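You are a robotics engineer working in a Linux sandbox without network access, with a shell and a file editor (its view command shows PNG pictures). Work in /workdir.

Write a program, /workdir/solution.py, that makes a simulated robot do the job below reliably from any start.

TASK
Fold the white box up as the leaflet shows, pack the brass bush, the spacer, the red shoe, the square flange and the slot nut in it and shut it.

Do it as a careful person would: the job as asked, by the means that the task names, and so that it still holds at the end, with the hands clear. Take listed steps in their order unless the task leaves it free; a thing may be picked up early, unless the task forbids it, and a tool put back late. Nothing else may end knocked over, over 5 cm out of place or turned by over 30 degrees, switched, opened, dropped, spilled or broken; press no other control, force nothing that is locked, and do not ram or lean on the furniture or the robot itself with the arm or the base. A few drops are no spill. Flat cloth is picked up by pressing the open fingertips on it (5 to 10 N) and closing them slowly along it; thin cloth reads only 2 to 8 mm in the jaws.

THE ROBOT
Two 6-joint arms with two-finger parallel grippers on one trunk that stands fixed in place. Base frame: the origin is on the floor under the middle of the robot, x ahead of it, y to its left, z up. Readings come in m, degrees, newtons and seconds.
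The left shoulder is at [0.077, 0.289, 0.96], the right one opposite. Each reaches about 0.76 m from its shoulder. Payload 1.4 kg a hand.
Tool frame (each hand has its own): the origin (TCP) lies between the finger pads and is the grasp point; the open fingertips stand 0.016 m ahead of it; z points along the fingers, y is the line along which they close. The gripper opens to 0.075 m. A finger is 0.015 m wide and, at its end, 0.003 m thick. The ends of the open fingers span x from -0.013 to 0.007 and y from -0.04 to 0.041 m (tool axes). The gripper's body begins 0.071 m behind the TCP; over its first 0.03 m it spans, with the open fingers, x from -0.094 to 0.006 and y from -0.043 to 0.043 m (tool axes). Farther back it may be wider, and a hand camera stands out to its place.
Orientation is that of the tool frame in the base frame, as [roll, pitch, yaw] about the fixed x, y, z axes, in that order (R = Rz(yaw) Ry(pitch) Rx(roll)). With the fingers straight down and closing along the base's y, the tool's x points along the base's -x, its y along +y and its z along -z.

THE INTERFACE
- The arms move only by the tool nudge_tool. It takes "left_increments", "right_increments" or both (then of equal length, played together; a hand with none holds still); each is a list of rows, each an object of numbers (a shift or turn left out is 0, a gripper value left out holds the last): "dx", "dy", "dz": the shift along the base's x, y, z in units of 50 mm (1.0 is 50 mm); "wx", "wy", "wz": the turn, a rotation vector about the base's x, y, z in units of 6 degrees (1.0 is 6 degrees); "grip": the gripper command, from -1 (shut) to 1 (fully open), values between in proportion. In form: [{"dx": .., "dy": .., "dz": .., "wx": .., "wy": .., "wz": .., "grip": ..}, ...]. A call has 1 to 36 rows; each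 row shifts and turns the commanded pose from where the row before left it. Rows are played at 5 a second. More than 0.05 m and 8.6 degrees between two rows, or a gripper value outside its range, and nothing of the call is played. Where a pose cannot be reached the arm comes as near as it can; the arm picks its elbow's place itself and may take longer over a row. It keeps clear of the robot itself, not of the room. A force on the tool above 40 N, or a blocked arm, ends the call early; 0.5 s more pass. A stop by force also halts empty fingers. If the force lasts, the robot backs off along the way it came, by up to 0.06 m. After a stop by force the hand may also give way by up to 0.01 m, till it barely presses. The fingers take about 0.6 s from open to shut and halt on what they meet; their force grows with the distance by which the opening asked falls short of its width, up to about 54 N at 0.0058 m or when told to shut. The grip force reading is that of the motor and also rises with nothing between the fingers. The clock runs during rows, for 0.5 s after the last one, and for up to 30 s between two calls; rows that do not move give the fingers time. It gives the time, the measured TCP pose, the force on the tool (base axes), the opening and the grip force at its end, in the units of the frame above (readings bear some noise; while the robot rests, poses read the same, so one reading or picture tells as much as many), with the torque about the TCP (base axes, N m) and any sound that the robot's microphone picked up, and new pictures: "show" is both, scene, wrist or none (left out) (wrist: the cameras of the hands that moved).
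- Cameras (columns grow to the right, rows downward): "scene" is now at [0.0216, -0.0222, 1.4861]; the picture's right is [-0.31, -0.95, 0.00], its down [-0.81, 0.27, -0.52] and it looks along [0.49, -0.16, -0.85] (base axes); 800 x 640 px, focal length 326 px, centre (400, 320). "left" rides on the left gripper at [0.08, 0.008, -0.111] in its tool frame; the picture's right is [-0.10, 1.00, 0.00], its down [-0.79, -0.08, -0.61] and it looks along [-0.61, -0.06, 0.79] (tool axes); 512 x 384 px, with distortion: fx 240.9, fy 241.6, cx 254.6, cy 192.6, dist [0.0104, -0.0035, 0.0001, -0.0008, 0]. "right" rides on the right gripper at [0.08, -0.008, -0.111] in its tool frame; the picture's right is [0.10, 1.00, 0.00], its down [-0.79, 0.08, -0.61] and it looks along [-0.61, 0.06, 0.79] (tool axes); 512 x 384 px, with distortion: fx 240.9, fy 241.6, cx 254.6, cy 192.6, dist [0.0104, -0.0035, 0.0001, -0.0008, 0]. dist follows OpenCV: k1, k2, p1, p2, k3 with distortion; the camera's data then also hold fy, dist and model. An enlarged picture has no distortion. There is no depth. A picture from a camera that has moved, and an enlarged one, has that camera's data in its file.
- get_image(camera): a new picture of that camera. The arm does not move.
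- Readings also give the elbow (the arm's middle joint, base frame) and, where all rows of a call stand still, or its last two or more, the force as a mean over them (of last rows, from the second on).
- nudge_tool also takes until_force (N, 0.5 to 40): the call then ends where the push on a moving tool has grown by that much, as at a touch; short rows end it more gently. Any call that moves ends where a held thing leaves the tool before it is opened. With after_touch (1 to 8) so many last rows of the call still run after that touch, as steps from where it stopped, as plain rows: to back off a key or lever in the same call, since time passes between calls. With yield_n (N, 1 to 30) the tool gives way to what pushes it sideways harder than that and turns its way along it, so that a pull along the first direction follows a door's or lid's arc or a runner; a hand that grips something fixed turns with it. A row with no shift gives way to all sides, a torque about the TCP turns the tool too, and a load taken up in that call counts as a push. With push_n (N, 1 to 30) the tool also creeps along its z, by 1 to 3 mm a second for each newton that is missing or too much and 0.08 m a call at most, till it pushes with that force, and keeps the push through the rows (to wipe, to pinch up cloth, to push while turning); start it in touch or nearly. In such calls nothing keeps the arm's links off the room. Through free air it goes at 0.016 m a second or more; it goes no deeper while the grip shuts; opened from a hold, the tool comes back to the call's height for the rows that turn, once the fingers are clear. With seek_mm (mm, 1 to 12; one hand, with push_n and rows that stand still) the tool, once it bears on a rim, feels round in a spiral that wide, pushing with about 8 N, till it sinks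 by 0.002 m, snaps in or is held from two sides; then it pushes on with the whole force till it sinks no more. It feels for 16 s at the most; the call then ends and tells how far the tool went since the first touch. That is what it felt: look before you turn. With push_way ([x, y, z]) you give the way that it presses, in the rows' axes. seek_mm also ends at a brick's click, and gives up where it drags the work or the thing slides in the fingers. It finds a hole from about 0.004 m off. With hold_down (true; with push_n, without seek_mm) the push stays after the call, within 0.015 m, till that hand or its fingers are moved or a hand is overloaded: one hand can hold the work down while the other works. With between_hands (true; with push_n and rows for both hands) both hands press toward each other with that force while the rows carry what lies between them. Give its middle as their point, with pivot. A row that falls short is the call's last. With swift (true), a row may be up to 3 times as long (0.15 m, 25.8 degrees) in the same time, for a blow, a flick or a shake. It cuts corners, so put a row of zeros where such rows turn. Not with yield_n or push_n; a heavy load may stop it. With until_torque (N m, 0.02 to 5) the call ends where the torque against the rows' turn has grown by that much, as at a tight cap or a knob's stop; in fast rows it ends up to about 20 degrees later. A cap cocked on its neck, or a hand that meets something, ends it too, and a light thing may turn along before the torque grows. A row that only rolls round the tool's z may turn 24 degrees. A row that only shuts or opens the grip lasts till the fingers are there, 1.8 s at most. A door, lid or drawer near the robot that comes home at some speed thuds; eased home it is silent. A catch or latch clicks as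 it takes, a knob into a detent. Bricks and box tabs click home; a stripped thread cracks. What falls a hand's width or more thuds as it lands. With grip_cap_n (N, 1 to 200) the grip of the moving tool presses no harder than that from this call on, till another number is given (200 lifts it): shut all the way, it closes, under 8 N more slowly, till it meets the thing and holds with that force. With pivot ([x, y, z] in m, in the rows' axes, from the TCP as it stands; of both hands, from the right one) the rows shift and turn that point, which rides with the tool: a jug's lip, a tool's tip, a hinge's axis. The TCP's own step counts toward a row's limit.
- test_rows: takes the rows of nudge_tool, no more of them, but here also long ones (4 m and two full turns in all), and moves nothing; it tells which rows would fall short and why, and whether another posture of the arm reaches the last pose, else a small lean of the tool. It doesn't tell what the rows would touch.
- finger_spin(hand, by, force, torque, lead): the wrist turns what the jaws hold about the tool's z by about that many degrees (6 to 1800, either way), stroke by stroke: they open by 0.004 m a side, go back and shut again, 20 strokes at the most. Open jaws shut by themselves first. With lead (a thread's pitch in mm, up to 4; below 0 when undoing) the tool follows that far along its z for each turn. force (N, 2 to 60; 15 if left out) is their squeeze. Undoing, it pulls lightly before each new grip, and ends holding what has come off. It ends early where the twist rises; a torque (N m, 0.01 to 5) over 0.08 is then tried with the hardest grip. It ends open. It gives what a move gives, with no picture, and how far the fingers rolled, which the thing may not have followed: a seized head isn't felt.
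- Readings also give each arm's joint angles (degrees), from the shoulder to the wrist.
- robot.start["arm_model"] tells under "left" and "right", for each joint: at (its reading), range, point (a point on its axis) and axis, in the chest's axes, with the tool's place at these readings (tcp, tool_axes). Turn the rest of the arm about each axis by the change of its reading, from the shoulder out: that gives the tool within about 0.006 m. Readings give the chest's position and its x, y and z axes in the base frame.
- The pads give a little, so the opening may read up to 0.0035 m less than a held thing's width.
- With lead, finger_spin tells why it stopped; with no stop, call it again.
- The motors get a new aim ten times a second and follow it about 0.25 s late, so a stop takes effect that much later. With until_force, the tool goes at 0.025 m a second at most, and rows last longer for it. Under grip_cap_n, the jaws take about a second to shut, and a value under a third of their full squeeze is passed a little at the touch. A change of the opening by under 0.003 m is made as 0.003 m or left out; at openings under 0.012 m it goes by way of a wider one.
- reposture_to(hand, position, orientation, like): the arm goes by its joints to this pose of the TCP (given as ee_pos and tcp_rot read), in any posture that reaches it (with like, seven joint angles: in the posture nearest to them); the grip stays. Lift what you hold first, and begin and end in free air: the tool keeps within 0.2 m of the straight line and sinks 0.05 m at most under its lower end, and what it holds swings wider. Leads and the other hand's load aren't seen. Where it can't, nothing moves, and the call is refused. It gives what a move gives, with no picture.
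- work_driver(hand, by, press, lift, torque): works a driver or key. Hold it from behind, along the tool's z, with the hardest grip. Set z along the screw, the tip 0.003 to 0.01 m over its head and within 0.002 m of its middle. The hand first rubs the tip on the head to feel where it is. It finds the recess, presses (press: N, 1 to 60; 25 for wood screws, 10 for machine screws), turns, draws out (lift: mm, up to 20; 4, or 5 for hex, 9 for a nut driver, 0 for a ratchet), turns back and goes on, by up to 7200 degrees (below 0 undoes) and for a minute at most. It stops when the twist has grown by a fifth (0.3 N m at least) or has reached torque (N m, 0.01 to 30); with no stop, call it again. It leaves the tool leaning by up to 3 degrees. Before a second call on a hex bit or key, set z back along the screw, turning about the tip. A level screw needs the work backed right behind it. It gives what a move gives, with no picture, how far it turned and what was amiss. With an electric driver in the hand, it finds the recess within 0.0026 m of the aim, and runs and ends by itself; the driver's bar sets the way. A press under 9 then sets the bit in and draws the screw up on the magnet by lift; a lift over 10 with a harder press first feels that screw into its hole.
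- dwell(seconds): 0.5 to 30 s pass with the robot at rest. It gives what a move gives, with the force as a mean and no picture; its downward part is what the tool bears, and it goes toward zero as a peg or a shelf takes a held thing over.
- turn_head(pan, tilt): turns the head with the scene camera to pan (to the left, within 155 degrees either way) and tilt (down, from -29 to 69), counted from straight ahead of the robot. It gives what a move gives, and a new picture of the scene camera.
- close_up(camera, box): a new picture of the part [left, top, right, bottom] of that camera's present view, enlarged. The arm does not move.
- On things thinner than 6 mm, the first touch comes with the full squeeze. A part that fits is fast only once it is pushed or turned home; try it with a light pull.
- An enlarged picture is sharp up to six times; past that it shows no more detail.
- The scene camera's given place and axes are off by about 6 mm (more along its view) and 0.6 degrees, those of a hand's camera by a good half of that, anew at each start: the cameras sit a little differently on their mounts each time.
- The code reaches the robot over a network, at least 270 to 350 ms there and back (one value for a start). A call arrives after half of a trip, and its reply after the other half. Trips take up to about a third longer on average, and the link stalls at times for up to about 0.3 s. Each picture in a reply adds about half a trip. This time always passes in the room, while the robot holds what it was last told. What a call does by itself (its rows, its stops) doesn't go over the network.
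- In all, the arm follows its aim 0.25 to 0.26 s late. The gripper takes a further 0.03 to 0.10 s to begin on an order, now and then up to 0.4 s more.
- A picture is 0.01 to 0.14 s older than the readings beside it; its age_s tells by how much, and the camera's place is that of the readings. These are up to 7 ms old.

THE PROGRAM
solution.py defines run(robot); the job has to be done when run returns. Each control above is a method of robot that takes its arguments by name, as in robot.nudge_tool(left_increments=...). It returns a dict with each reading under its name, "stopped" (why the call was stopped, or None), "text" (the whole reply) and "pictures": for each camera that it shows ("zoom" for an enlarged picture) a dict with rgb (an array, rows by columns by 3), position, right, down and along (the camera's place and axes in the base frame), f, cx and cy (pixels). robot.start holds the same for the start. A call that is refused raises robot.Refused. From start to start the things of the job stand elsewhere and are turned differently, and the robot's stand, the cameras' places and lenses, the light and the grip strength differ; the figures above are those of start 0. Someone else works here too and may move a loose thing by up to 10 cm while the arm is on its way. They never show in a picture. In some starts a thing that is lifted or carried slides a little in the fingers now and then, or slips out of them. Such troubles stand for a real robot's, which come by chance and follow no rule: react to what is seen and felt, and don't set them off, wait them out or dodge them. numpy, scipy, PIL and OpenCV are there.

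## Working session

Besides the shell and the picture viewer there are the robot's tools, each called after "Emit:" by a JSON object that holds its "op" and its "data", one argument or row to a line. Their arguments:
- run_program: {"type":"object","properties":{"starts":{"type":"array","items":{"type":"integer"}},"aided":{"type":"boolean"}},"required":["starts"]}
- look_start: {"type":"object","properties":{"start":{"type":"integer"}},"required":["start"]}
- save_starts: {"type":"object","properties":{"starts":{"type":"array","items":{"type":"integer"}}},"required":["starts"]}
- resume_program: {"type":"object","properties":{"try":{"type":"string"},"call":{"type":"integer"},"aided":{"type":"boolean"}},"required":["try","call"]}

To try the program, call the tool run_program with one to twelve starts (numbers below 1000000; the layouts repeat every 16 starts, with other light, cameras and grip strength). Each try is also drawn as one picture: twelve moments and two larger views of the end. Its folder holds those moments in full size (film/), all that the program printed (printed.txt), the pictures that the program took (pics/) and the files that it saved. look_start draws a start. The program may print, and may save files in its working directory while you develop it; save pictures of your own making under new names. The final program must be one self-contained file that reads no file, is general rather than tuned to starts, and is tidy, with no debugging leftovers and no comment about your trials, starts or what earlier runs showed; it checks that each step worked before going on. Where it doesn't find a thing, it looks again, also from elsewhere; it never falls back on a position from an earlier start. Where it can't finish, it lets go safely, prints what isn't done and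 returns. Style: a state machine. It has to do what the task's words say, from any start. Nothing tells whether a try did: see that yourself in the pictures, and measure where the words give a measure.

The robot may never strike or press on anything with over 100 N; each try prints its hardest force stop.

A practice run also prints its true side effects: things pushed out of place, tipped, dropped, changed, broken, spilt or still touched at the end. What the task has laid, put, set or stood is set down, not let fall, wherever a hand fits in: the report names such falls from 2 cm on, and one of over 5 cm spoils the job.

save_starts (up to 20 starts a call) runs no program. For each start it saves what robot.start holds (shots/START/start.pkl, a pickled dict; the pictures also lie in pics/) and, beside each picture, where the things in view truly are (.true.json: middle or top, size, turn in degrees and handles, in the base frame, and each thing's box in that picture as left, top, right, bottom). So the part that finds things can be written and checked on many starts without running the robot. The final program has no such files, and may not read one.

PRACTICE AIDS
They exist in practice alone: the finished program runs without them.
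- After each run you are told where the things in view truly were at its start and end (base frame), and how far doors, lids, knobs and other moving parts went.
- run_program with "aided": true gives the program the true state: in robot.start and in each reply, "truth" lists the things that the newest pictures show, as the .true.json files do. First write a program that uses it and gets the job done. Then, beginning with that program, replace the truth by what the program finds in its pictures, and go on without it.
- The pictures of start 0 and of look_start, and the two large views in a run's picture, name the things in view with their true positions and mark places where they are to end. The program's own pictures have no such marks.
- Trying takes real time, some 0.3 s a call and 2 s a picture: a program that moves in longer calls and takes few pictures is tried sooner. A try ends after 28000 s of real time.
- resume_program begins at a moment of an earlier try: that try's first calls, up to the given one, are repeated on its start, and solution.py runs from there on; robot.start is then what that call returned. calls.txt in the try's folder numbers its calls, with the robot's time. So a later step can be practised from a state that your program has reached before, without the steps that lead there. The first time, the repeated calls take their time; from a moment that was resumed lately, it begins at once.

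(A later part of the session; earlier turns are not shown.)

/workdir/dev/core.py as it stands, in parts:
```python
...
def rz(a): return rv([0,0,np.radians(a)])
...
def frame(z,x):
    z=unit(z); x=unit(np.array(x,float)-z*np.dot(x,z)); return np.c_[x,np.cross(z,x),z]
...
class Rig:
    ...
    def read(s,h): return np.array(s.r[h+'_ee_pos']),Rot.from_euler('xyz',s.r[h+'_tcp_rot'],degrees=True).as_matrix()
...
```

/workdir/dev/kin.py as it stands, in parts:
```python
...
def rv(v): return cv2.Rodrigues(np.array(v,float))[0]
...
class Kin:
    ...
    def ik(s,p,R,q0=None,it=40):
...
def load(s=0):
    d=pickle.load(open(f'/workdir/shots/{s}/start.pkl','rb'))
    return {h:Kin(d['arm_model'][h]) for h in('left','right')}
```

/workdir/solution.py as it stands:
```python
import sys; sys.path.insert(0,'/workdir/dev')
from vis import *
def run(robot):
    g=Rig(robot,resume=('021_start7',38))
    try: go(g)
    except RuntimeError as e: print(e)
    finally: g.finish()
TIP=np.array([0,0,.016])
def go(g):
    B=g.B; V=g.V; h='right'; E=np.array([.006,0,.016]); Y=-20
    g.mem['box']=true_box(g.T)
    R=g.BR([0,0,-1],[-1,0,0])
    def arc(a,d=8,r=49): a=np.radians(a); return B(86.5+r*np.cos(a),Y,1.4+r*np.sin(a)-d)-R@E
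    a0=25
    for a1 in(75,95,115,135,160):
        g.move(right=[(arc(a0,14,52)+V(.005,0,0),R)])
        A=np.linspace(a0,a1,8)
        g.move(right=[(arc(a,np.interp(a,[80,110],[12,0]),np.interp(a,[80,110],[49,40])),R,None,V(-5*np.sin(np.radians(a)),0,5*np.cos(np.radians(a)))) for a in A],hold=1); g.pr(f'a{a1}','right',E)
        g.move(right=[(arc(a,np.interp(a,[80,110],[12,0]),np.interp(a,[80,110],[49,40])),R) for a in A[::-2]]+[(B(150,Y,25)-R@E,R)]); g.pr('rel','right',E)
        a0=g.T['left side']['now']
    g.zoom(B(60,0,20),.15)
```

View /workdir/tmp/l.png

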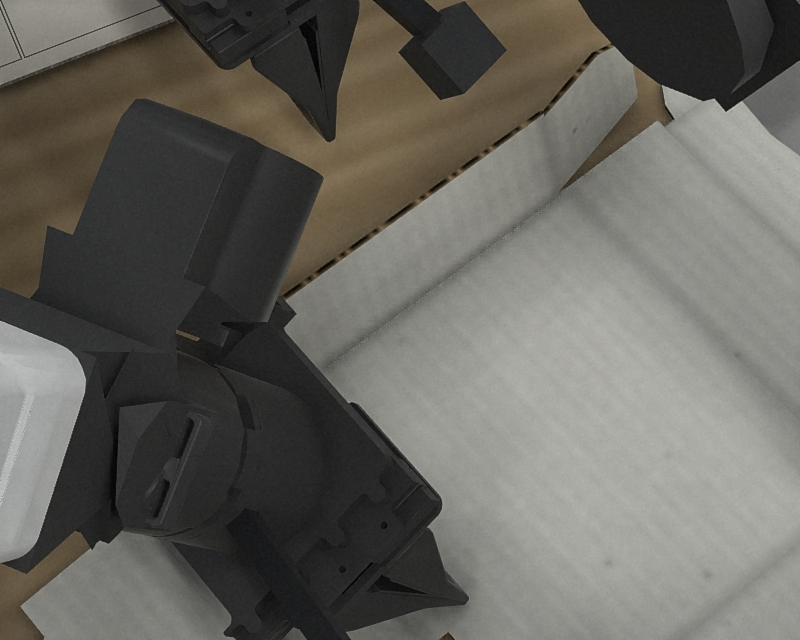

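```bash
cd /workdir; cat > tmp/r2.py <<'E'
import sys; sys.path.insert(0,'dev')
from vis import *
from kin import load
K=load(7)
X,Y,Z=np.eye(3)
def tilt(d,a): return rv(np.cross(d,Z)*np.radians(a))
def ori(x,*ts):
    R=frame(-Z,x)
    for d,a in ts: R=tilt(d,a)@R
    return R
print(tilt(X,30)@-Z)
ops={
 'R far pinch':lambda a:('right',[((106,-30,0),ori(-Y,(Y,a),(X,t))) for t in(-8,15)]+[((20,-30,30),ori(-Y,(Y,a),(X,-8)))]),
 'R near pinch':lambda a:('right',[((-106,-30,0),ori(-Y,(Y,a),(-X,t))) for t in(-8,15)]),
 'L hold':lambda a:('left',[((x,45,0),ori(Y,(-Y,a))) for x in(-30,0,30)]),
 'L hold back':lambda a:('left',[((0,-10,0),ori(Y,(-Y,a)))]),
 'L hold back+X':lambda a:('left',[((0,-10,0),rz(40)@ori(Y,(-Y,a)))]),
 'L far ear':lambda a:('left',[(p,ori(Y,(-Y,a))) for p in((150,115,30),(95,45,30),(95,45,80))]),
 'L far ear+X':lambda a:('left',[(p,ori(Y,(-Y,a),(X,15))) for p in((150,115,30),(95,45,30),(95,45,80))]),
 'L near ear':lambda a:('left',[(p,ori(Y,(-Y,a))) for p in((-150,115,30),(-95,45,30))]),
 'R front ears':lambda a:('right',[(p,ori(-Y,(Y,a))) for p in((150,115,30),(-150,115,30),(95,45,80))]),
 'R back ears':lambda a:('right',[(p,ori(-Y,(Y,a))) for p in((150,-115,30),(-150,-115,30),(95,-45,80),(-95,-45,80))]),
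 'L flap':lambda a:('left',[((0,157,0),ori(-X,(X,a),(Y,t))) for t in(-30,25)]+[((0,70,20),ori(-X,(X,a))),((0,70,80),ori(-X,(X,a)))]),
 'R flap':lambda a:('right',[((0,157,0),ori(-X,(X,a),(Y,t))) for t in(-10,25)]+[((0,70,20),ori(-X,(X,a),(Y,t))) for t in (0,-30)]),
 'R wings':lambda a:('right',[((s*100,-220,0),ori(-Y,(Y,a),(s*X,t))) for t in(-8,18) for s in(1,-1)]),
 'R tuck':lambda a:('right',[((0,-300,0),ori(-X,(X,a),(-Y,t))) for t in(-15,18)]+[((0,-190,170),ori(-X,(X,a),(-Y,55)))]),
 'R lid':lambda a:('right',[((0,-150,60),ori(-X,(X,a),(Y,60))),((0,-280,50),ori(-X,(X,a),(Y,60))),((0,0,170),ori(-X,(X,a),(Y,45)))]),
}
for n,f in ops.items():
    line=f'{n:14s}'
    for box in((.37,-.05),(.42,-.16),(.44,-.16),(.44,-.1),(.44,-.03)):
        s=''
        for a in(0,15,30,43,55):
            h,P=f(a); m=99
            for p,R in P:
                q,e=K[h].ik(np.array(p)/1000+[*box,.74]-R@[0,0,.016],R,(20,20,100,50,90,0),100)
                m=min(m,-1 if e>.001 else min((q-K[h].rng[:,0]).min(),(K[h].rng[:,1]-q).min(),q[2]-20))
            s+=f'{m:3.0f}' if m>0 else '  .'
        line+=' |'+s
    print(line)
E
python3 tmp/r2.py
```

```text
[ 0.5    0.    -0.866]
R far pinch    | 14 30 43 45 33 | 12 21 26 27 25 |  . 11 18 20 18 |  .  . 17 27 31 |  .  .  . 22 33
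R near pinch   | 44 37 25 18 14 | 39 31 26 26 22 | 42 35 31 31 22 | 38 42 34 30 30 | 32 47 42 35 31
L hold         | 33 52 61 51 42 |  .  . 33 53 47 |  .  . 21 45 46 |  . 14 45 53 42 | 16 41 58 50 38
L hold back    | 26 51 67 57 47 |  .  . 21 48 52 |  .  .  . 40 51 |  .  . 40 56 47 |  . 40 60 53 43
L hold back+X  | 22 55 71 56 41 |  .  . 35 61 62 |  .  . 27 56 61 |  .  . 53 66 56 |  . 44 69 66 48
L far ear      |  . 26 43 47 35 |  .  .  .  . 23 |  .  .  .  .  . |  .  .  .  . 17 |  .  .  . 10 22
L far ear+X    | 32 52 53 51 39 |  .  . 25 42 45 |  .  .  7 32 41 |  .  . 33 44 41 |  . 34 46 45 37
L near ear     | 43 40 27 17 10 |  4 44 56 44 34 |  . 41 60 47 38 | 27 50 48 38 30 | 39 49 38 30 25
R front ears   |  .  .  . 34 30 |  .  .  . 25 23 |  .  .  .  . 20 |  .  .  .  . 10 |  .  .  .  .  .
R back ears    | 22 24 16 12 12 | 19 21 19  4  . |  .  3  .  .  . |  .  .  8  6  . |  .  .  . 15 17
L flap         | 25 44 29 20  4 |  .  7 38 41 31 |  .  . 37 41 33 |  . 26 50 40 24 | 15 41 45 33 16
R flap         |  .  . 24 37 28 |  . 27 47 39 34 |  . 25 47 40 35 |  .  . 36 39 32 |  .  .  . 28 30
R wings        | 20 17 18  3  . | 19  7  .  .  . | 16  8  .  .  . | 16 14  7  .  . | 12 16 16 12  0
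R tuck         |  . 10 27 14  1 |  9 32 32 31 20 |  6 32 33 35 24 |  . 22 29 31 21 |  .  3 28 25 21
R lid          | 10 27 24 14  . |  .  . 24 19 18 |  .  . 24 20 19 |  . 15 24 21  7 |  5 28 24 24  .
```

```bash
cd /workdir; cat runs/006_start7/solution.py | head -50; python3 - <<'E'
import pickle
d=pickle.load(open('shots/12/start.pkl','rb'))
print([k for k in d]); print({k:(v if k!='rgb' else v.shape) for k,v in d['pictures']['left'].items()}); print(d['arm_model']['left'])
E
cat runs/022_start7/calls.txt | tail -3 | cut -c1-300
```

```text
import sys; sys.path.insert(0,'/workdir/dev')
from core import *
def run(robot):
    g=Rig(robot)
    try: go(g)
    finally: g.finish()
def go(g):
    B=np.array(g.T['white box']['centre'])
    g.joints('left',[-45,0,95,75,90,0]); g.joints('right',[-55,0,95,75,90,0])
    g.pr('park','left'); g.pr('park','right')
    g.head(B); g.zoom(B+[0,-0.06,0],0.32)
    rng=np.random.default_rng(0)
    for h,sg in(('right',-1),('left',1)):
        k=0
        while k<12:
            z=unit([rng.uniform(-.3,.7),-sg*rng.uniform(-.2,.8),-1]); a=rng.uniform(-180,180)
            R=frame(z,[np.cos(np.radians(a)),np.sin(np.radians(a)),0])
            look=R@[-.5,0,.86]
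            if look[2]>-0.6: continue
            p=B+rng.uniform(-.04,.04,3)*[1,1,0]-look*rng.uniform(.1,.2)
            q,e=g.kin[h].ik(p,R,[20,20,90,50,90,0])
            if e>1e-3 or p[2]<0.81 or abs(q[5])>110 or q[3]>84 or (p+R@[.1,0,-.11])[2]<0.82 or (p+R@[-.1,0,-.07])[2]<0.82 or (p+R@[-.04,0,-.2])[0]>0.52: continue
            try: g.joints(h,q)
            except g.robot.Refused as x: print(x); continue
            k+=1; g.pr('v',h)
            g.call('get_image',camera=h); g.zoom(g.read(h)[0],0.22)
        g.joints(h,[-50,0,95,75,90,0])
    for q6 in(45,):
        g.joints('right',[19.3,11,122.8,-20.7,22.3,q6]); g.pr('side','right')
        p,R=g.read('right'); g.zoom(p+R@[-.02,0,-.05],0.1)
    v=unit(p-g.cam['position']); R=frame(R[:,2]-v*(v@R[:,2]),np.cross(v,R[:,2])*np.sign(np.cross(v,R[:,2])@R[:,0]))
    g.move(right=(p,R,-1),hold=3); g.pr('side','right'); g.zoom(p+R@[-.02,0,-.05],0.1); g.zoom(p+R@[-.03,0,-.12],0.2)
    g.call('get_image',camera='right')
['stopped', 'text', 'time_s', 'left_ee_pos', 'left_tcp_rot', 'left_ft_force', 'left_torque', 'left_finger_gap', 'left_grip_force', 'left_joint angles', 'left_elbow', 'right_ee_pos', 'right_tcp_rot', 'right_ft_force', 'right_torque', 'right_finger_gap', 'right_grip_force', 'right_joint angles', 'right_elbow', 'chest position', 'chest axes', 'head pan, tilt', 'pictures', 'arm_model']
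{'position': array([0.2292, 0.2535, 1.0627]), 'right': array([0.1019, 0.9948, 0.0055]), 'down': array([ 0.7885, -0.0842,  0.6092]), 'along': array([ 0.6065, -0.0578, -0.7931]), 'f': 240.9, 'cx': 254.6, 'cy': 192.6, 'fy': 241.6, 'dist': array([ 0.0104, -0.0035,  0.0001, -0.0008,  0.    ]), 'model': 'radial', 'age_s': 0.043, 'rgb': (384, 512, 3)}
{'at': [10.7, 6.28, 0.0, 104.41, 69.6, 90.3, 10.45], 'range': [[-148.0, 173.0], [-88.0, 118.0], [0.0, 0.0], [2.0, 175.0], [-88.0, 88.0], [2.0, 178.0], [-118.0, 118.0]], 'point': [[0.06, 0.3, -0.0409], [0.0796, 0.2963, 0.0], [0.0796, 0.2963, 0.0], [0.108, 0.2909, 0.2624], [0.3541, 0.2444, 0.232], [0.3925, 0.2372, 0.1578], [0.3536, 0.2447, 0.1227]], 'axis': [[0.0, 0.0, -1.0], [0.1856, 0.9826, 0.0], [0.0, 0.0, 0.0], [0.1856, 0.9826, 0.0], [0.1856, 0.9826, 0.0], [0.9826, -0.1856, -0.0049], [0.0039, -0.006, 1.0]], 'slides': [False, False, False, False, False, False, False], 'tcp': [0.3091, 0.2457, -0.0081], 'tool_axes': [[-1.0, 0.0042, 0.0039], [0.0042, 1.0, 0.006], [-0.0039, 0.006, -1.0]]}
52 91.9 s nudge_tool
53 94.2 s nudge_tool
54 94.5 s close_up
```

```bash
mkdir -p /workdir/dev/src; cd /workdir/dev/src; cat > a_base.py <<'E'
"""Folds the white mailer box, packs five parts in it and shuts it.

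The box frame has its origin on the table under the middle of the floor, Y toward the front wall and
Z up. Places in it are given in millimetres, places in the base frame in metres, angles in degrees.
"""
from collections import namedtuple

import cv2
import numpy as np
from scipy.ndimage import gaussian_filter, map_coordinates
from scipy.optimize import least_squares
from scipy.spatial.transform import Rotation

X, Y, Z = np.eye(3)


class Setback(Exception):
    """A step did not work; it may be tried again."""


# ---------------------------------------------------------------------------------------- geometry

def vec(*values):
    return np.array(values, float)


def unit(v):
    return v / np.linalg.norm(v)


def sin(degrees):
    return np.sin(np.radians(degrees))


def cos(degrees):
    return np.cos(np.radians(degrees))


def wrap(degrees, period=360):
    return (degrees + period / 2) % period - period / 2


def skew(v):
    return np.array([[0, -v[2], v[1]], [v[2], 0, -v[0]], [-v[1], v[0], 0]])


def exp_rot(v):
    return cv2.Rodrigues(np.array(v, float))[0]


def log_rot(R):
    return Rotation.from_matrix(R).as_rotvec()


def turn(axis, degrees):
    return exp_rot(axis * np.radians(degrees))


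def tilt(toward, degrees):
    """The turn that swings hanging fingers toward a level direction."""
    return turn(np.cross(toward, Z), degrees)


def hanging(x_axis):
    """Tool orientation with the fingers straight down."""
    return np.c_[x_axis, np.cross(-Z, x_axis), -Z]


def corners(xs, ys, zs):
    return np.array([(x, y, z) for x in xs for y in ys for z in zs], float)


# -------------------------------------------------------------------------------------------- arms

OPEN = 75

# A tool pose in the base frame, the opening in mm (None keeps it) and the wrench that the tool exerts.
Way = namedtuple("Way", "p R gap load", defaults=(None, np.zeros(6)))


def fingertip(R, y=0.0):
    """The lowest point of a finger's end (tool axes, mm) at the place y along the jaws."""
    return vec(np.clip(-40 * R[2, 0], -6, 6), y, 16)


def hand_hulls(gap):
    """Convex pieces of a hand (tool axes, mm): two fingers, rail, motor and camera."""
    sections = ((16, -6, 6.5, 0, 3), (-35, -53, 7, 1, 17), (-54, -95, 7.5, 2, 24), (-72, -95, 7.5, 2, 27))
    fingers = [np.vstack([corners((x0, x1), (side * (gap / 2 + y0), side * (gap / 2 + y1)), (z,))
                          for z, x0, x1, y0, y1 in sections]) for side in (1, -1)]
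    return fingers + [corners((-95, 8), (-43, 43), (-92, -65)), corners((-74, -14), (-30, 30), (-190, -92)),
                      corners((-14, 95), (-20, 20), (-132, -100))]


class Arm:
    """Kinematics of one arm, a fitted model of how it differs from its readings, and its command."""

    JOINTS = [0, 1, 3, 4, 5, 6]
    STIFFNESS = vec(320, 360, 320, 16, 14, 10)
    SEED = vec(20, 20, 100, 50, 90, 0)

    def __init__(self, name, start):
        model, chest = start["arm_model"][name], vec(*start["chest position"])
        self.name = name
        self.zero, self.range, self.points, axes = (
            np.array(model[key], float)[self.JOINTS] for key in ("at", "range", "point", "axis"))
        self.points += chest
        self.axes = axes / np.linalg.norm(axes, axis=1)[:, None]
        self.tcp = model["tcp"] + chest
        self.tool = Rotation.from_matrix(np.transpose(model["tool_axes"])).as_matrix()
        self.errors = np.zeros(24)
        self.views = []
        self.update(start)
        self.yield_command()

    def update(self, reply):
        self.q = vec(*reply[self.name + "_joint angles"])[self.JOINTS]
        self.gap = 1000 * reply[self.name + "_finger_gap"]
        self.read = (vec(*reply[self.name + "_ee_pos"]),
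                     Rotation.from_euler("xyz", reply[self.name + "_tcp_rot"], degrees=True).as_matrix())

    def yield_command(self):
        """Takes the present pose as the commanded one, as the robot does after a stop."""
        self.command, self.aim = self.read, self.pose()

    def pose(self):
        error = self.error(self.q)
        return Way(self.read[0] + error[3:], exp_rot(error[:3]) @ self.read[1])

    def chain(self, q):
        R, t, points, axes = np.eye(3), np.zeros(3), [], []
        for point, axis, angle in zip(self.points, self.axes, np.radians(q - self.zero)):
            points.append(R @ point + t)
            axes.append(R @ axis)
            step = exp_rot(axes[-1] * angle)
            R, t = step @ R, step @ (t - points[-1]) + points[-1]
        p, points, axes = R @ self.tcp + t, np.array(points), np.array(axes)
        return p, R @ self.tool, points, np.vstack([np.cross(axes, p - points).T, axes.T])

    def solve(self, p, R, q=SEED):
        """Joint angles for a pose as read, and whether they reach it."""
        weight = vec(1, 1, 1, 0.2, 0.2, 0.2)
        for _ in range(60):
            now_p, now_R, _, J = self.chain(q)
            miss = weight * np.r_[p - now_p, log_rot(R @ now_R.T)]
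            if np.linalg.norm(miss) < 1e-4:
                break
            J = J * weight[:, None]
            step = np.degrees(J.T @ np.linalg.solve(J @ J.T + 1e-4 * np.eye(6), miss))
            q, before = np.clip(q + step * min(1, 20 / np.abs(step).max()), *self.range.T), q
            if np.abs(q - before).max() < 1e-2:
                break
        return q, np.linalg.norm(miss) < 1e-3

    def basis(self, q):
        """Turn and shift of the hand per unit of joint offset, sag, shoulder error and camera mount."""
        p, R, points, J = self.chain(q)
        masses = ((1, 1.3, points[1:3].mean(0)), (2, 1.0, points[2:4].mean(0)), (3, 0.45, points[4]),
                  (4, 0.4, points[5]), (5, 0.7, p + R @ vec(-0.04, 0, -0.09)))
        gravity = [sum(-9.8 * mass * (at - points[j]) @ np.cross(Z, J[3:, j]) for link, mass, at in masses
                       if link >= j) for j in range(6)]
        J, one, none = np.roll(J, 3, 0), np.eye(3), np.zeros((3, 3))
        return np.hstack([J * 0.03, J * gravity * [0, 0.001, 0.001, 0.008, 0.008, 0.008],
                          np.vstack([one, -skew(p - self.points[0])]) * 0.012, np.vstack([none, one]) * 0.008,
                          np.vstack([R, skew(R @ vec(0.08, 0, -0.111)) @ R]) * 0.006, np.vstack([none, R]) * 0.005])

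    def error(self, q):
        return self.basis(q)[:, :18] @ self.errors[:18]

    def learn(self, correction, weight):
        """Refits the error model with one more measured correction of the hand camera's pose."""
        self.views.append((weight @ self.basis(self.q), weight @ correction))
        A, b = (np.concatenate(part) for part in zip(*self.views))
        self.errors = np.linalg.solve(A.T @ A + np.eye(len(self.errors)), A.T @ b)

    def order(self, way, q=SEED):
        """The pose to command so that the tool truly stands at a way and exerts its load."""
        for _ in range(2):
            error = self.error(q)
            p, R = way.p - error[3:], exp_rot(-error[:3]) @ way.R
            q, reached = self.solve(p, R, q)
        J = self.chain(q)[3]
        give = J @ (J.T @ way.load / self.STIFFNESS)
        return (p + give[:3], exp_rot(give[3:]) @ R), q, reached

    def margin(self, ways):
        """The least room in degrees that the joints have at these ways; below zero if out of reach."""
        least, q = 90.0, self.SEED
        for way in ways:
            _, q, reached = self.order(way, q)
            if not reached:
                return -1.0
            least = min(least, *(q - self.range[:, 0]), *(self.range[:, 1] - q), q[2] - 20)
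        return least

    def effort(self):
        """The force that the tool exerts, from how far the joints give."""
        J = self.chain(self.q)[3]
        lag = np.r_[self.command[0] - self.read[0], log_rot(self.command[1] @ self.read[1].T)]
        weight = 1 / vec(0.8, 1.0, 0.8, 0.15, 0.12, 0.1)
        torque = self.STIFFNESS * np.linalg.solve(J, lag)
        return np.linalg.lstsq(J[:3].T * weight[:, None], torque * weight, rcond=None)[0]
E
cat > b_box.py <<'E'


# --------------------------------------------------------------------------------------------- box

CARD = 2.8
Panel = namedtuple("Panel", "parent hinge out outline")


def make_panels():
    """The flat blank: each panel's parent, a point of its crease, the way it sticks out, its outline."""
    def both(half):
        return half + [(-x, y) for x, y in half[::-1]]

    panels = {
        "floor": (None, (0, 0), Y, both([(86.5, -81.5), (86.5, 81.5)])),
        "front": ("floor", (0, 81.5), Y, both([(87, 81.5), (87, 130.7)])),
        "top": ("front", (0, 130.7), Y, both([(83.4, 130.7), (83.4, 137.4)])),
        "inner": ("top", (0, 137.4), Y,
                  both([(83.4, 137.4), (81.2, 183.7), (65, 183.7), (63, 186.6), (31, 186.6), (29, 183.7)])),
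        "back": ("floor", (0, -81.5), -Y, both([(86.5, -130.9), (86.5, -81.5)])),
        "lid": ("back", (0, -130.9), -Y, both([(82.5, -284), (82.5, -130.9)])),
        "tuck": ("lid", (0, -284), -Y, both([(65.4, -323), (76.4, -284)]))}
    for sign, side in ((1, "far"), (-1, "near")):
        for name, parent, (hinge_x, hinge_y), out, outline in (
                (side, "floor", (86.5, 0), sign * X, [(86.5, -78.5), (135.7, -78.5), (135.7, 78.5), (86.5, 78.5)]),
                (side + " front ear", side, (86.5, 78.5), Y,
                 [(89.7, 78.5), (133.7, 78.5), (133.7, 117.5), (124.3, 137.6), (89.7, 137.6)]),
                (side + " back ear", side, (86.5, -78.5), -Y,
                 [(89.7, -135), (124.3, -135), (133.7, -114.5), (133.7, -78.5), (89.7, -78.5)]),
                (side + " wing", "lid", (82.5, -215), sign * X,
                 [(82.5, -136.5), (82.5, -277), (122.6, -261), (122.6, -181), (114, -165), (106, -153),
                  (98, -145), (90, -139.5)])):
            panels[name] = (parent, (sign * hinge_x, hinge_y), out, [(sign * x, y) for x, y in outline][::sign])
    return {name: Panel(parent, vec(*hinge, CARD / 2), out, np.array(outline, "f4"))
            for name, (parent, hinge, out, outline) in panels.items()}


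def make_rim(step=3):
    """Points on the panels' outlines: panel number, place, outward normal and whether the card is cut there."""
    slots = [np.array([(x - 18, 72.4), (x - 18, 76.7), (x + 18, 76.7), (x + 18, 72.4)], "f4") for x in (47, -47)]
    rim = []
    for number, outline in [*enumerate(panel.outline for panel in PANELS.values()), *((0, slot) for slot in slots)]:
        for a, b in zip(outline, np.roll(outline, -1, 0)):
            count = int(np.linalg.norm(b - a) / step)
            normal = unit(b - a)[::-1] * (1, -1)
            for k in range(count):
                point = a + (b - a) * (k + 0.5) / count
                beyond = tuple(map(float, point + 0.6 * normal))
                cut = any(outline is slot for slot in slots) or all(
                    cv2.pointPolygonTest(panel.outline, beyond, False) < 0 for panel in PANELS.values())
                rim.append((number, *point, *normal, cut))
    rim = np.array(rim)
    flat = np.zeros((len(rim), 1))
    return rim[:, 0].astype(int), np.c_[rim[:, 1:3], flat + CARD / 2], np.c_[rim[:, 3:5], flat], rim[:, 5] > 0


def make_chart():
    """The number of the panel at each millimetre of the flat blank, 255 beside it."""
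    chart = np.full((700, 700), 255, "u1")
    for number, panel in enumerate(PANELS.values()):
        cv2.fillPoly(chart, [((panel.outline + 350) * 16).astype("i4")], number, shift=4)
    return chart


PANELS = make_panels()
RIM_PANEL, RIM_POINT, RIM_NORMAL, RIM_CUT = make_rim()
CHART = make_chart()


def set_after(peak):
    """The angle that a crease keeps after it was bent this far."""
    return 0.6 * max(peak - 15, 0)


def crease_moment(angle, length):
    """N mm that it takes to bend a crease of this length on beyond an angle."""
    return 1.2 * length * np.radians(0.4 * angle + 9)


class Box:
    """Where the box stands and how far each crease is bent."""

    def __init__(self, x, y, yaw, table, angles=None):
        self.origin, self.yaw, self.R = vec(x, y, table), yaw, turn(Z, yaw)
        self.angles = dict(angles or {})

    def changed(self, shift=(0, 0, 0), **angles):
        return Box(*(self.origin[:2] + shift[:2]), self.yaw + shift[2], self.origin[2], {**self.angles, **angles})

    def place(self, point):
        return self.origin + point @ self.R.T / 1000

    def local(self, p):
        return 1000 * (p - self.origin) @ self.R

    def way(self, point, R, tip, force=np.zeros(3), gap=None):
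        """The way that puts a point of the tool (tip) on a point of the box and exerts a force there."""
        R, force = self.R @ R, self.R @ force
        lever = R @ tip / 1000
        return Way(self.place(point) - lever, R, gap, np.r_[force, np.cross(lever, force)])

    def frames(self):
        """For each panel the turn and shift from the flat blank to its present place in the box frame."""
        frames = {None: (np.eye(3), np.zeros(3))}
        for name, panel in PANELS.items():
            R, t = frames[panel.parent]
            bend = tilt(panel.out, self.angles.get(name, 0))
            frames[name] = R @ bend, R @ (panel.hinge - bend @ panel.hinge) + t
        return tuple(np.array(part) for part in zip(*(frames[name] for name in PANELS)))

    def covers(self, eye, targets):
        """For rays from the eye to targets (box frame), the share of the way at which they first meet card."""
        first = np.full(len(targets), np.inf)
        for number, (R, t) in enumerate(zip(*self.frames())):
            start, along = (eye - t) @ R, (targets - eye) @ R
            share = (CARD / 2 * (1 + np.sign(start[2] - CARD / 2)) - start[2]) / (along[:, 2] + 1e-9)
            column, row = np.clip(np.round(start[:2] + share[:, None] * along[:, :2]) + 350, 0, 699).astype(int).T
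            first = np.where((CHART[row, column] == number) & (share > 0), np.minimum(first, share), first)
        return first
E
cat > c_vision.py <<'E'


# ------------------------------------------------------------------------------------------ vision

def project(camera, points):
    ray = (points - camera["position"]) @ np.c_[camera["right"], camera["down"], camera["along"]]
    depth = np.maximum(ray[..., 2], 1e-3)
    x, y = ray[..., 0] / depth, ray[..., 1] / depth
    if "dist" in camera:
        k1, k2, p1, p2 = camera["dist"][:4]
        r = np.minimum(x * x + y * y, 4)
        grow = 1 + k1 * r + k2 * r * r
        x, y = x * grow + 2 * p1 * x * y + p2 * (r + 2 * x * x), y * grow + p1 * (r + 2 * y * y) + 2 * p2 * x * y
    return np.stack([camera["cx"] - 0.5 + camera["f"] * x, camera["cy"] - 0.5 + camera.get("fy", camera["f"]) * y], -1)


def corrected(camera, correction, about):
    """The camera turned about a point by the first three numbers and shifted by the last three."""
    R = exp_rot(correction[:3])
    return dict(camera, position=R @ (camera["position"] - about) + about + correction[3:],
                **{axis: R @ camera[axis] for axis in ("right", "down", "along")})


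def sample(image, uv):
    return map_coordinates(image, [uv[..., 1], uv[..., 0]], order=1, mode="nearest")


def paint_hull(mask, camera, points):
    ahead = (points - camera["position"]) @ camera["along"] > 0.01
    if ahead.sum() > 2:
        hull = cv2.convexHull(np.clip(project(camera, points[ahead]), -2e4, 2e4).astype("i4"))
        cv2.fillConvexPoly(mask, hull, 1)


class View:
    """A picture with its camera's best known pose and a mask of what the robot itself hides."""

    def __init__(self, camera, hulls):
        self.camera = camera
        self.white = np.log(gaussian_filter(camera["rgb"][..., 2].astype("f4"), 0.7) + 12)
        hidden = np.zeros(self.white.shape, "u1")
        for hull in hulls:
            paint_hull(hidden, camera, hull)
        self.hidden = cv2.dilate(hidden, np.ones((15, 15), "u1"))
        self.hidden[:4] = self.hidden[-4:] = self.hidden[:, :4] = self.hidden[:, -4:] = 1

    def shows(self, uv):
        return sample(self.hidden, uv) == 0

    def rim(self, box, chosen, outward=0.0):
        """Places of rim points on the faces that are turned to the camera, in the box frame."""
        R, t = (part[RIM_PANEL[chosen]] for part in box.frames())
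        points = np.einsum("nij,nj->ni", R, RIM_POINT[chosen] + outward * RIM_NORMAL[chosen]) + t
        facing = np.sign(((box.local(self.camera["position"]) - points) * R[:, :, 2]).sum(1))
        return points + R[:, :, 2] * facing[:, None] * CARD / 2

    def outline(self, box):
        """The rim points at which white card should be seen to end."""
        eye, every = box.local(self.camera["position"]), np.arange(len(RIM_PANEL))
        points, beyond = self.rim(box, every), self.rim(box, every, 4.0)
        sight = eye - points
        distance = np.linalg.norm(sight, axis=1)
        in_view = (1 - box.covers(eye, points)) * distance < 4
        normal = box.frames()[0][RIM_PANEL, :, 2]
        broad = np.abs((sight * normal).sum(1)) > 0.12 * distance
        cut_shows = RIM_CUT & ((sight * (beyond - points)).sum(1) > 1.4 * distance)
        return every[in_view & broad & (cut_shows | np.isinf(box.covers(eye, beyond)))]

    def contrast(self, box, chosen, width, camera=None):
        """How much whiter the picture is inside than outside at each rim point; nan where it is hidden."""
        inner, outer = (project(camera or self.camera, box.place(self.rim(box, chosen, outward)))
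                        for outward in (-width, width))
        step = np.clip(sample(self.white, inner) - sample(self.white, outer), -0.3, 0.3) / 0.3
        return np.where(self.shows(inner) & self.shows(outer), step, np.nan)

    def edges(self, box, camera, reach):
        """The rim points that have an edge within reach (pixels), with that edge's place and normal."""
        chosen = self.outline(box)
        points, beyond = self.rim(box, chosen), self.rim(box, chosen, 1.0)
        along = np.cross(box.frames()[0][RIM_PANEL[chosen], :, 2], beyond - points)
        uv, uv_along, uv_beyond = (project(camera, box.place(p)) for p in (points, points + along, beyond))
        normal = (uv_along - uv)[:, ::-1] * (1, -1)
        normal *= np.sign(((uv_beyond - uv) * normal).sum(1, keepdims=True)) / (
            np.linalg.norm(normal, axis=1, keepdims=True) + 1e-9)
        offsets = np.arange(-reach - 1, reach + 1.01, 0.5)
        profile = sample(self.white, uv[:, None] + offsets[None, :, None] * normal[:, None])
        drop, offsets = profile[:, :-4] - profile[:, 4:], offsets[2:-2]
        peaks = (drop >= np.roll(drop, 1, 1)) & (drop >= np.roll(drop, -1, 1))
        best = np.argmax(np.minimum(drop, 0.35) * np.exp(-0.5 * (offsets / reach) ** 2) * peaks, 1)
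        best = best.clip(1, len(offsets) - 2)
        before, peak, after = (drop[np.arange(len(best)), best + k] for k in (-1, 0, 1))
        offset = offsets[best] + 0.25 * np.clip((before - after) / np.minimum(before - 2 * peak + after, -1e-6), -2, 2)
        found = self.shows(uv) & (peak > 0.08)
        return chosen[found], (uv + offset[:, None] * normal)[found], normal[found], self.shows(uv).sum()

    def fit(self, model, spread, coarse):
        """Fits numbers of known spread so that model(numbers) = (box, camera) matches the picture's edges.

        Returns the numbers, their information matrix and the share of the outline that matched.
        """
        numbers, width = np.zeros(len(spread)), spread / 2
        chosen, random = self.outline(model(numbers)[0])[::2], np.random.default_rng(0)
        for band in (12, 9, 6, 4) if coarse else ():
            tries = numbers + random.normal(size=(120, len(spread))) * width * (np.arange(120) > 0)[:, None]
            scores = [np.nansum(self.contrast(box, chosen, band, camera)) for box, camera in map(model, tries)]
            best = tries[np.argsort(scores)[-12:]]
            numbers, width = best.mean(0), best.std(0) * 1.1
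        for reach in (10, 8, 6, 4, 3, 2):
            chosen, target, normal, expected = self.edges(*model(numbers), reach)
            if len(chosen) < 30:
                return numbers, np.diag(spread ** -2), 0.0

            def misses(scaled):
                box, camera = model(scaled * spread)
                uv = project(camera, box.place(self.rim(box, chosen)))
                return np.r_[((uv - target) * normal).sum(1), scaled]

            result = least_squares(misses, numbers / spread, loss="cauchy", f_scale=reach / 4, max_nfev=8)
            numbers = result.x * spread
        jacobian = result.jac / spread
        return numbers, jacobian.T @ jacobian, (np.abs(result.fun[:len(chosen)]) < 1.2).sum() / expected
E
cat > ../build.py <<'E'
import glob
src=''.join(open(f).read() for f in sorted(glob.glob('/workdir/dev/src/*.py')))
open('/workdir/dev/job.py','w').write(src)
E
cd /workdir; python3 dev/build.py; cat > tmp/t1.py <<'E'
import sys,pickle,time; sys.path.insert(0,'dev')
from job import *
import vis,kin
S=pickle.load(open('runs/006_start7/shots.pkl','rb')); st=pickle.load(open('shots/7/start.pkl','rb'))
box=Box(.3421,-.155,13.6,.74); arms={h:Arm(h,st) for h in('left','right')}
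for s in S:
    h=s['name']
    if h not in arms: continue
    a=arms[h]; a.update(s['r']); t=time.time()
    pred=a.basis(a.q)@a.errors; cam=corrected(s['pic'],pred,a.read[0]); p=a.pose()
    v=View(cam,[p.p+H@p.R.T/1000 for H in hand_hulls(a.gap)[:3]])
    sp=np.r_[[.08]*3,[.02]*3]/(1+len(a.views))
    x,H,share=v.fit(lambda x:(box,corrected(cam,x,p.p)),sp,len(a.views)<3)
    W=np.linalg.cholesky(np.linalg.inv(np.linalg.inv(H)*4+np.diag(np.r_[[.002]*3,[.0007]*3]**2))).T
    a.learn(pred+x,W)
    print(h,np.degrees(x[:3]).round(2),(x[3:]*1000).round(1),round(share,2),round(time.time()-t,2),(np.sqrt(np.diag(np.linalg.inv(H)))*1000).round(2))
E
python3 tmp/t1.py
```

```text
right [-1.46 -2.56  2.92] [ 3.   2.5 -9.7] 0.97 1.59 [2.18 2.87 1.27 0.43 0.6  0.2 ]
right [-0.67 -0.14 -0.04] [-5.3 -3.1 -3.7] 0.99 1.17 [3.52 3.65 2.97 0.64 0.57 0.53]
right [ 0.54 -0.72 -0.29] [-2.8  3.  -0.2] 0.99 1.36 [1.6  3.41 1.34 0.64 0.32 0.38]
right [-0.23 -0.15 -0.21] [ 0.8  0.6 -0.4] 1.0 0.4 [2.82 2.3  0.99 0.36 0.65 0.23]
right [ 0.    0.25 -0.26] [1.6 1.6 2.4] 0.7 0.26 [2.07 1.52 2.61 0.29 0.52 0.36]
right [-0.01 -0.17 -0.02] [ 0.   0.6 -0.5] 1.0 0.18 [2.22 2.51 1.06 0.44 0.5  0.39]
right [-0.07 -0.14  0.16] [-0.9  1.2  0.3] 0.98 0.19 [2.61 1.73 1.07 0.18 0.24 0.66]
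right [0.05 0.13 0.1 ] [-0.6  0.3 -0.5] 1.0 0.17 [2.04 2.68 1.27 0.43 0.52 0.44]
right [ 0.05  0.19 -0.21] [-0.7 -0.1  0.5] 0.99 0.18 [1.7  1.24 1.26 0.21 0.27 0.4 ]
right [ 0.28 -0.04  0.17] [-0.6 -0.5 -0.3] 1.0 0.17 [1.89 3.62 1.13 0.81 0.48 0.32]
right [ 0.07 -0.04  0.04] [-0.6 -1.5  0.1] 0.98 0.17 [2.12 2.47 1.1  0.57 0.56 0.31]
right [0.05 0.08 0.07] [-0.4 -0.3 -0. ] 0.98 0.16 [1.49 2.1  0.89 0.44 0.35 0.32]
left [ 1.97  0.89 -2.42] [ -3.7   0.1 -13.7] 0.93 0.88 [1.33 1.23 0.78 0.16 0.31 0.33]
left [-0.05 -0.35  0.47] [13.8 -3.4  1.4] 0.98 0.82 [1.23 2.29 0.83 0.44 0.22 0.26]
left [-0.08  0.1   0.17] [-2.8  2.9 -0.6] 0.98 0.84 [1.59 1.31 1.2  0.26 0.46 0.33]
left [-0.05  0.14  0.09] [ 3.5  2.3 -1.8] 1.0 0.2 [2.24 3.1  0.81 0.55 0.37 0.28]
left [0.09 0.41 0.09] [ 0.8  0.9 -1.8] 0.98 0.18 [2.37 3.76 0.99 0.88 0.67 0.35]
left [ 0.04 -0.02  0.15] [-0.1  1.5 -1. ] 0.98 0.18 [1.38 1.56 0.91 0.23 0.25 0.57]
left [0.16 0.11 0.11] [ 0.7  1.3 -0.6] 1.0 0.18 [1.27 1.76 0.78 0.28 0.4  0.33]
left [-0.13  0.21 -0.15] [ 0.3  1.3 -1.2] 0.92 0.21 [1.4  2.35 1.4  0.34 0.28 0.44]
left [ 0.03 -0.11  0.18] [1.7 0.3 0.4] 1.0 0.19 [1.22 2.32 0.73 0.47 0.32 0.31]
left [-0.01 -0.01 -0.06] [-1.2 -0.6 -0.7] 0.98 0.18 [1.14 1.44 0.84 0.27 0.24 0.32]
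left [-0.01  0.11 -0.05] [ 0.2  0.1 -0.2] 1.0 0.17 [1.32 1.86 0.94 0.32 0.28 0.4 ]
left [ 0.11 -0.02  0.21] [ 1.9  1.  -0.7] 0.71 0.26 [1.45 1.68 1.59 0.43 0.41 0.5 ]
right [0. 0. 0.] [0. 0. 0.] 0.0 0.02 [6.15 6.15 6.15 1.54 1.54 1.54]
```

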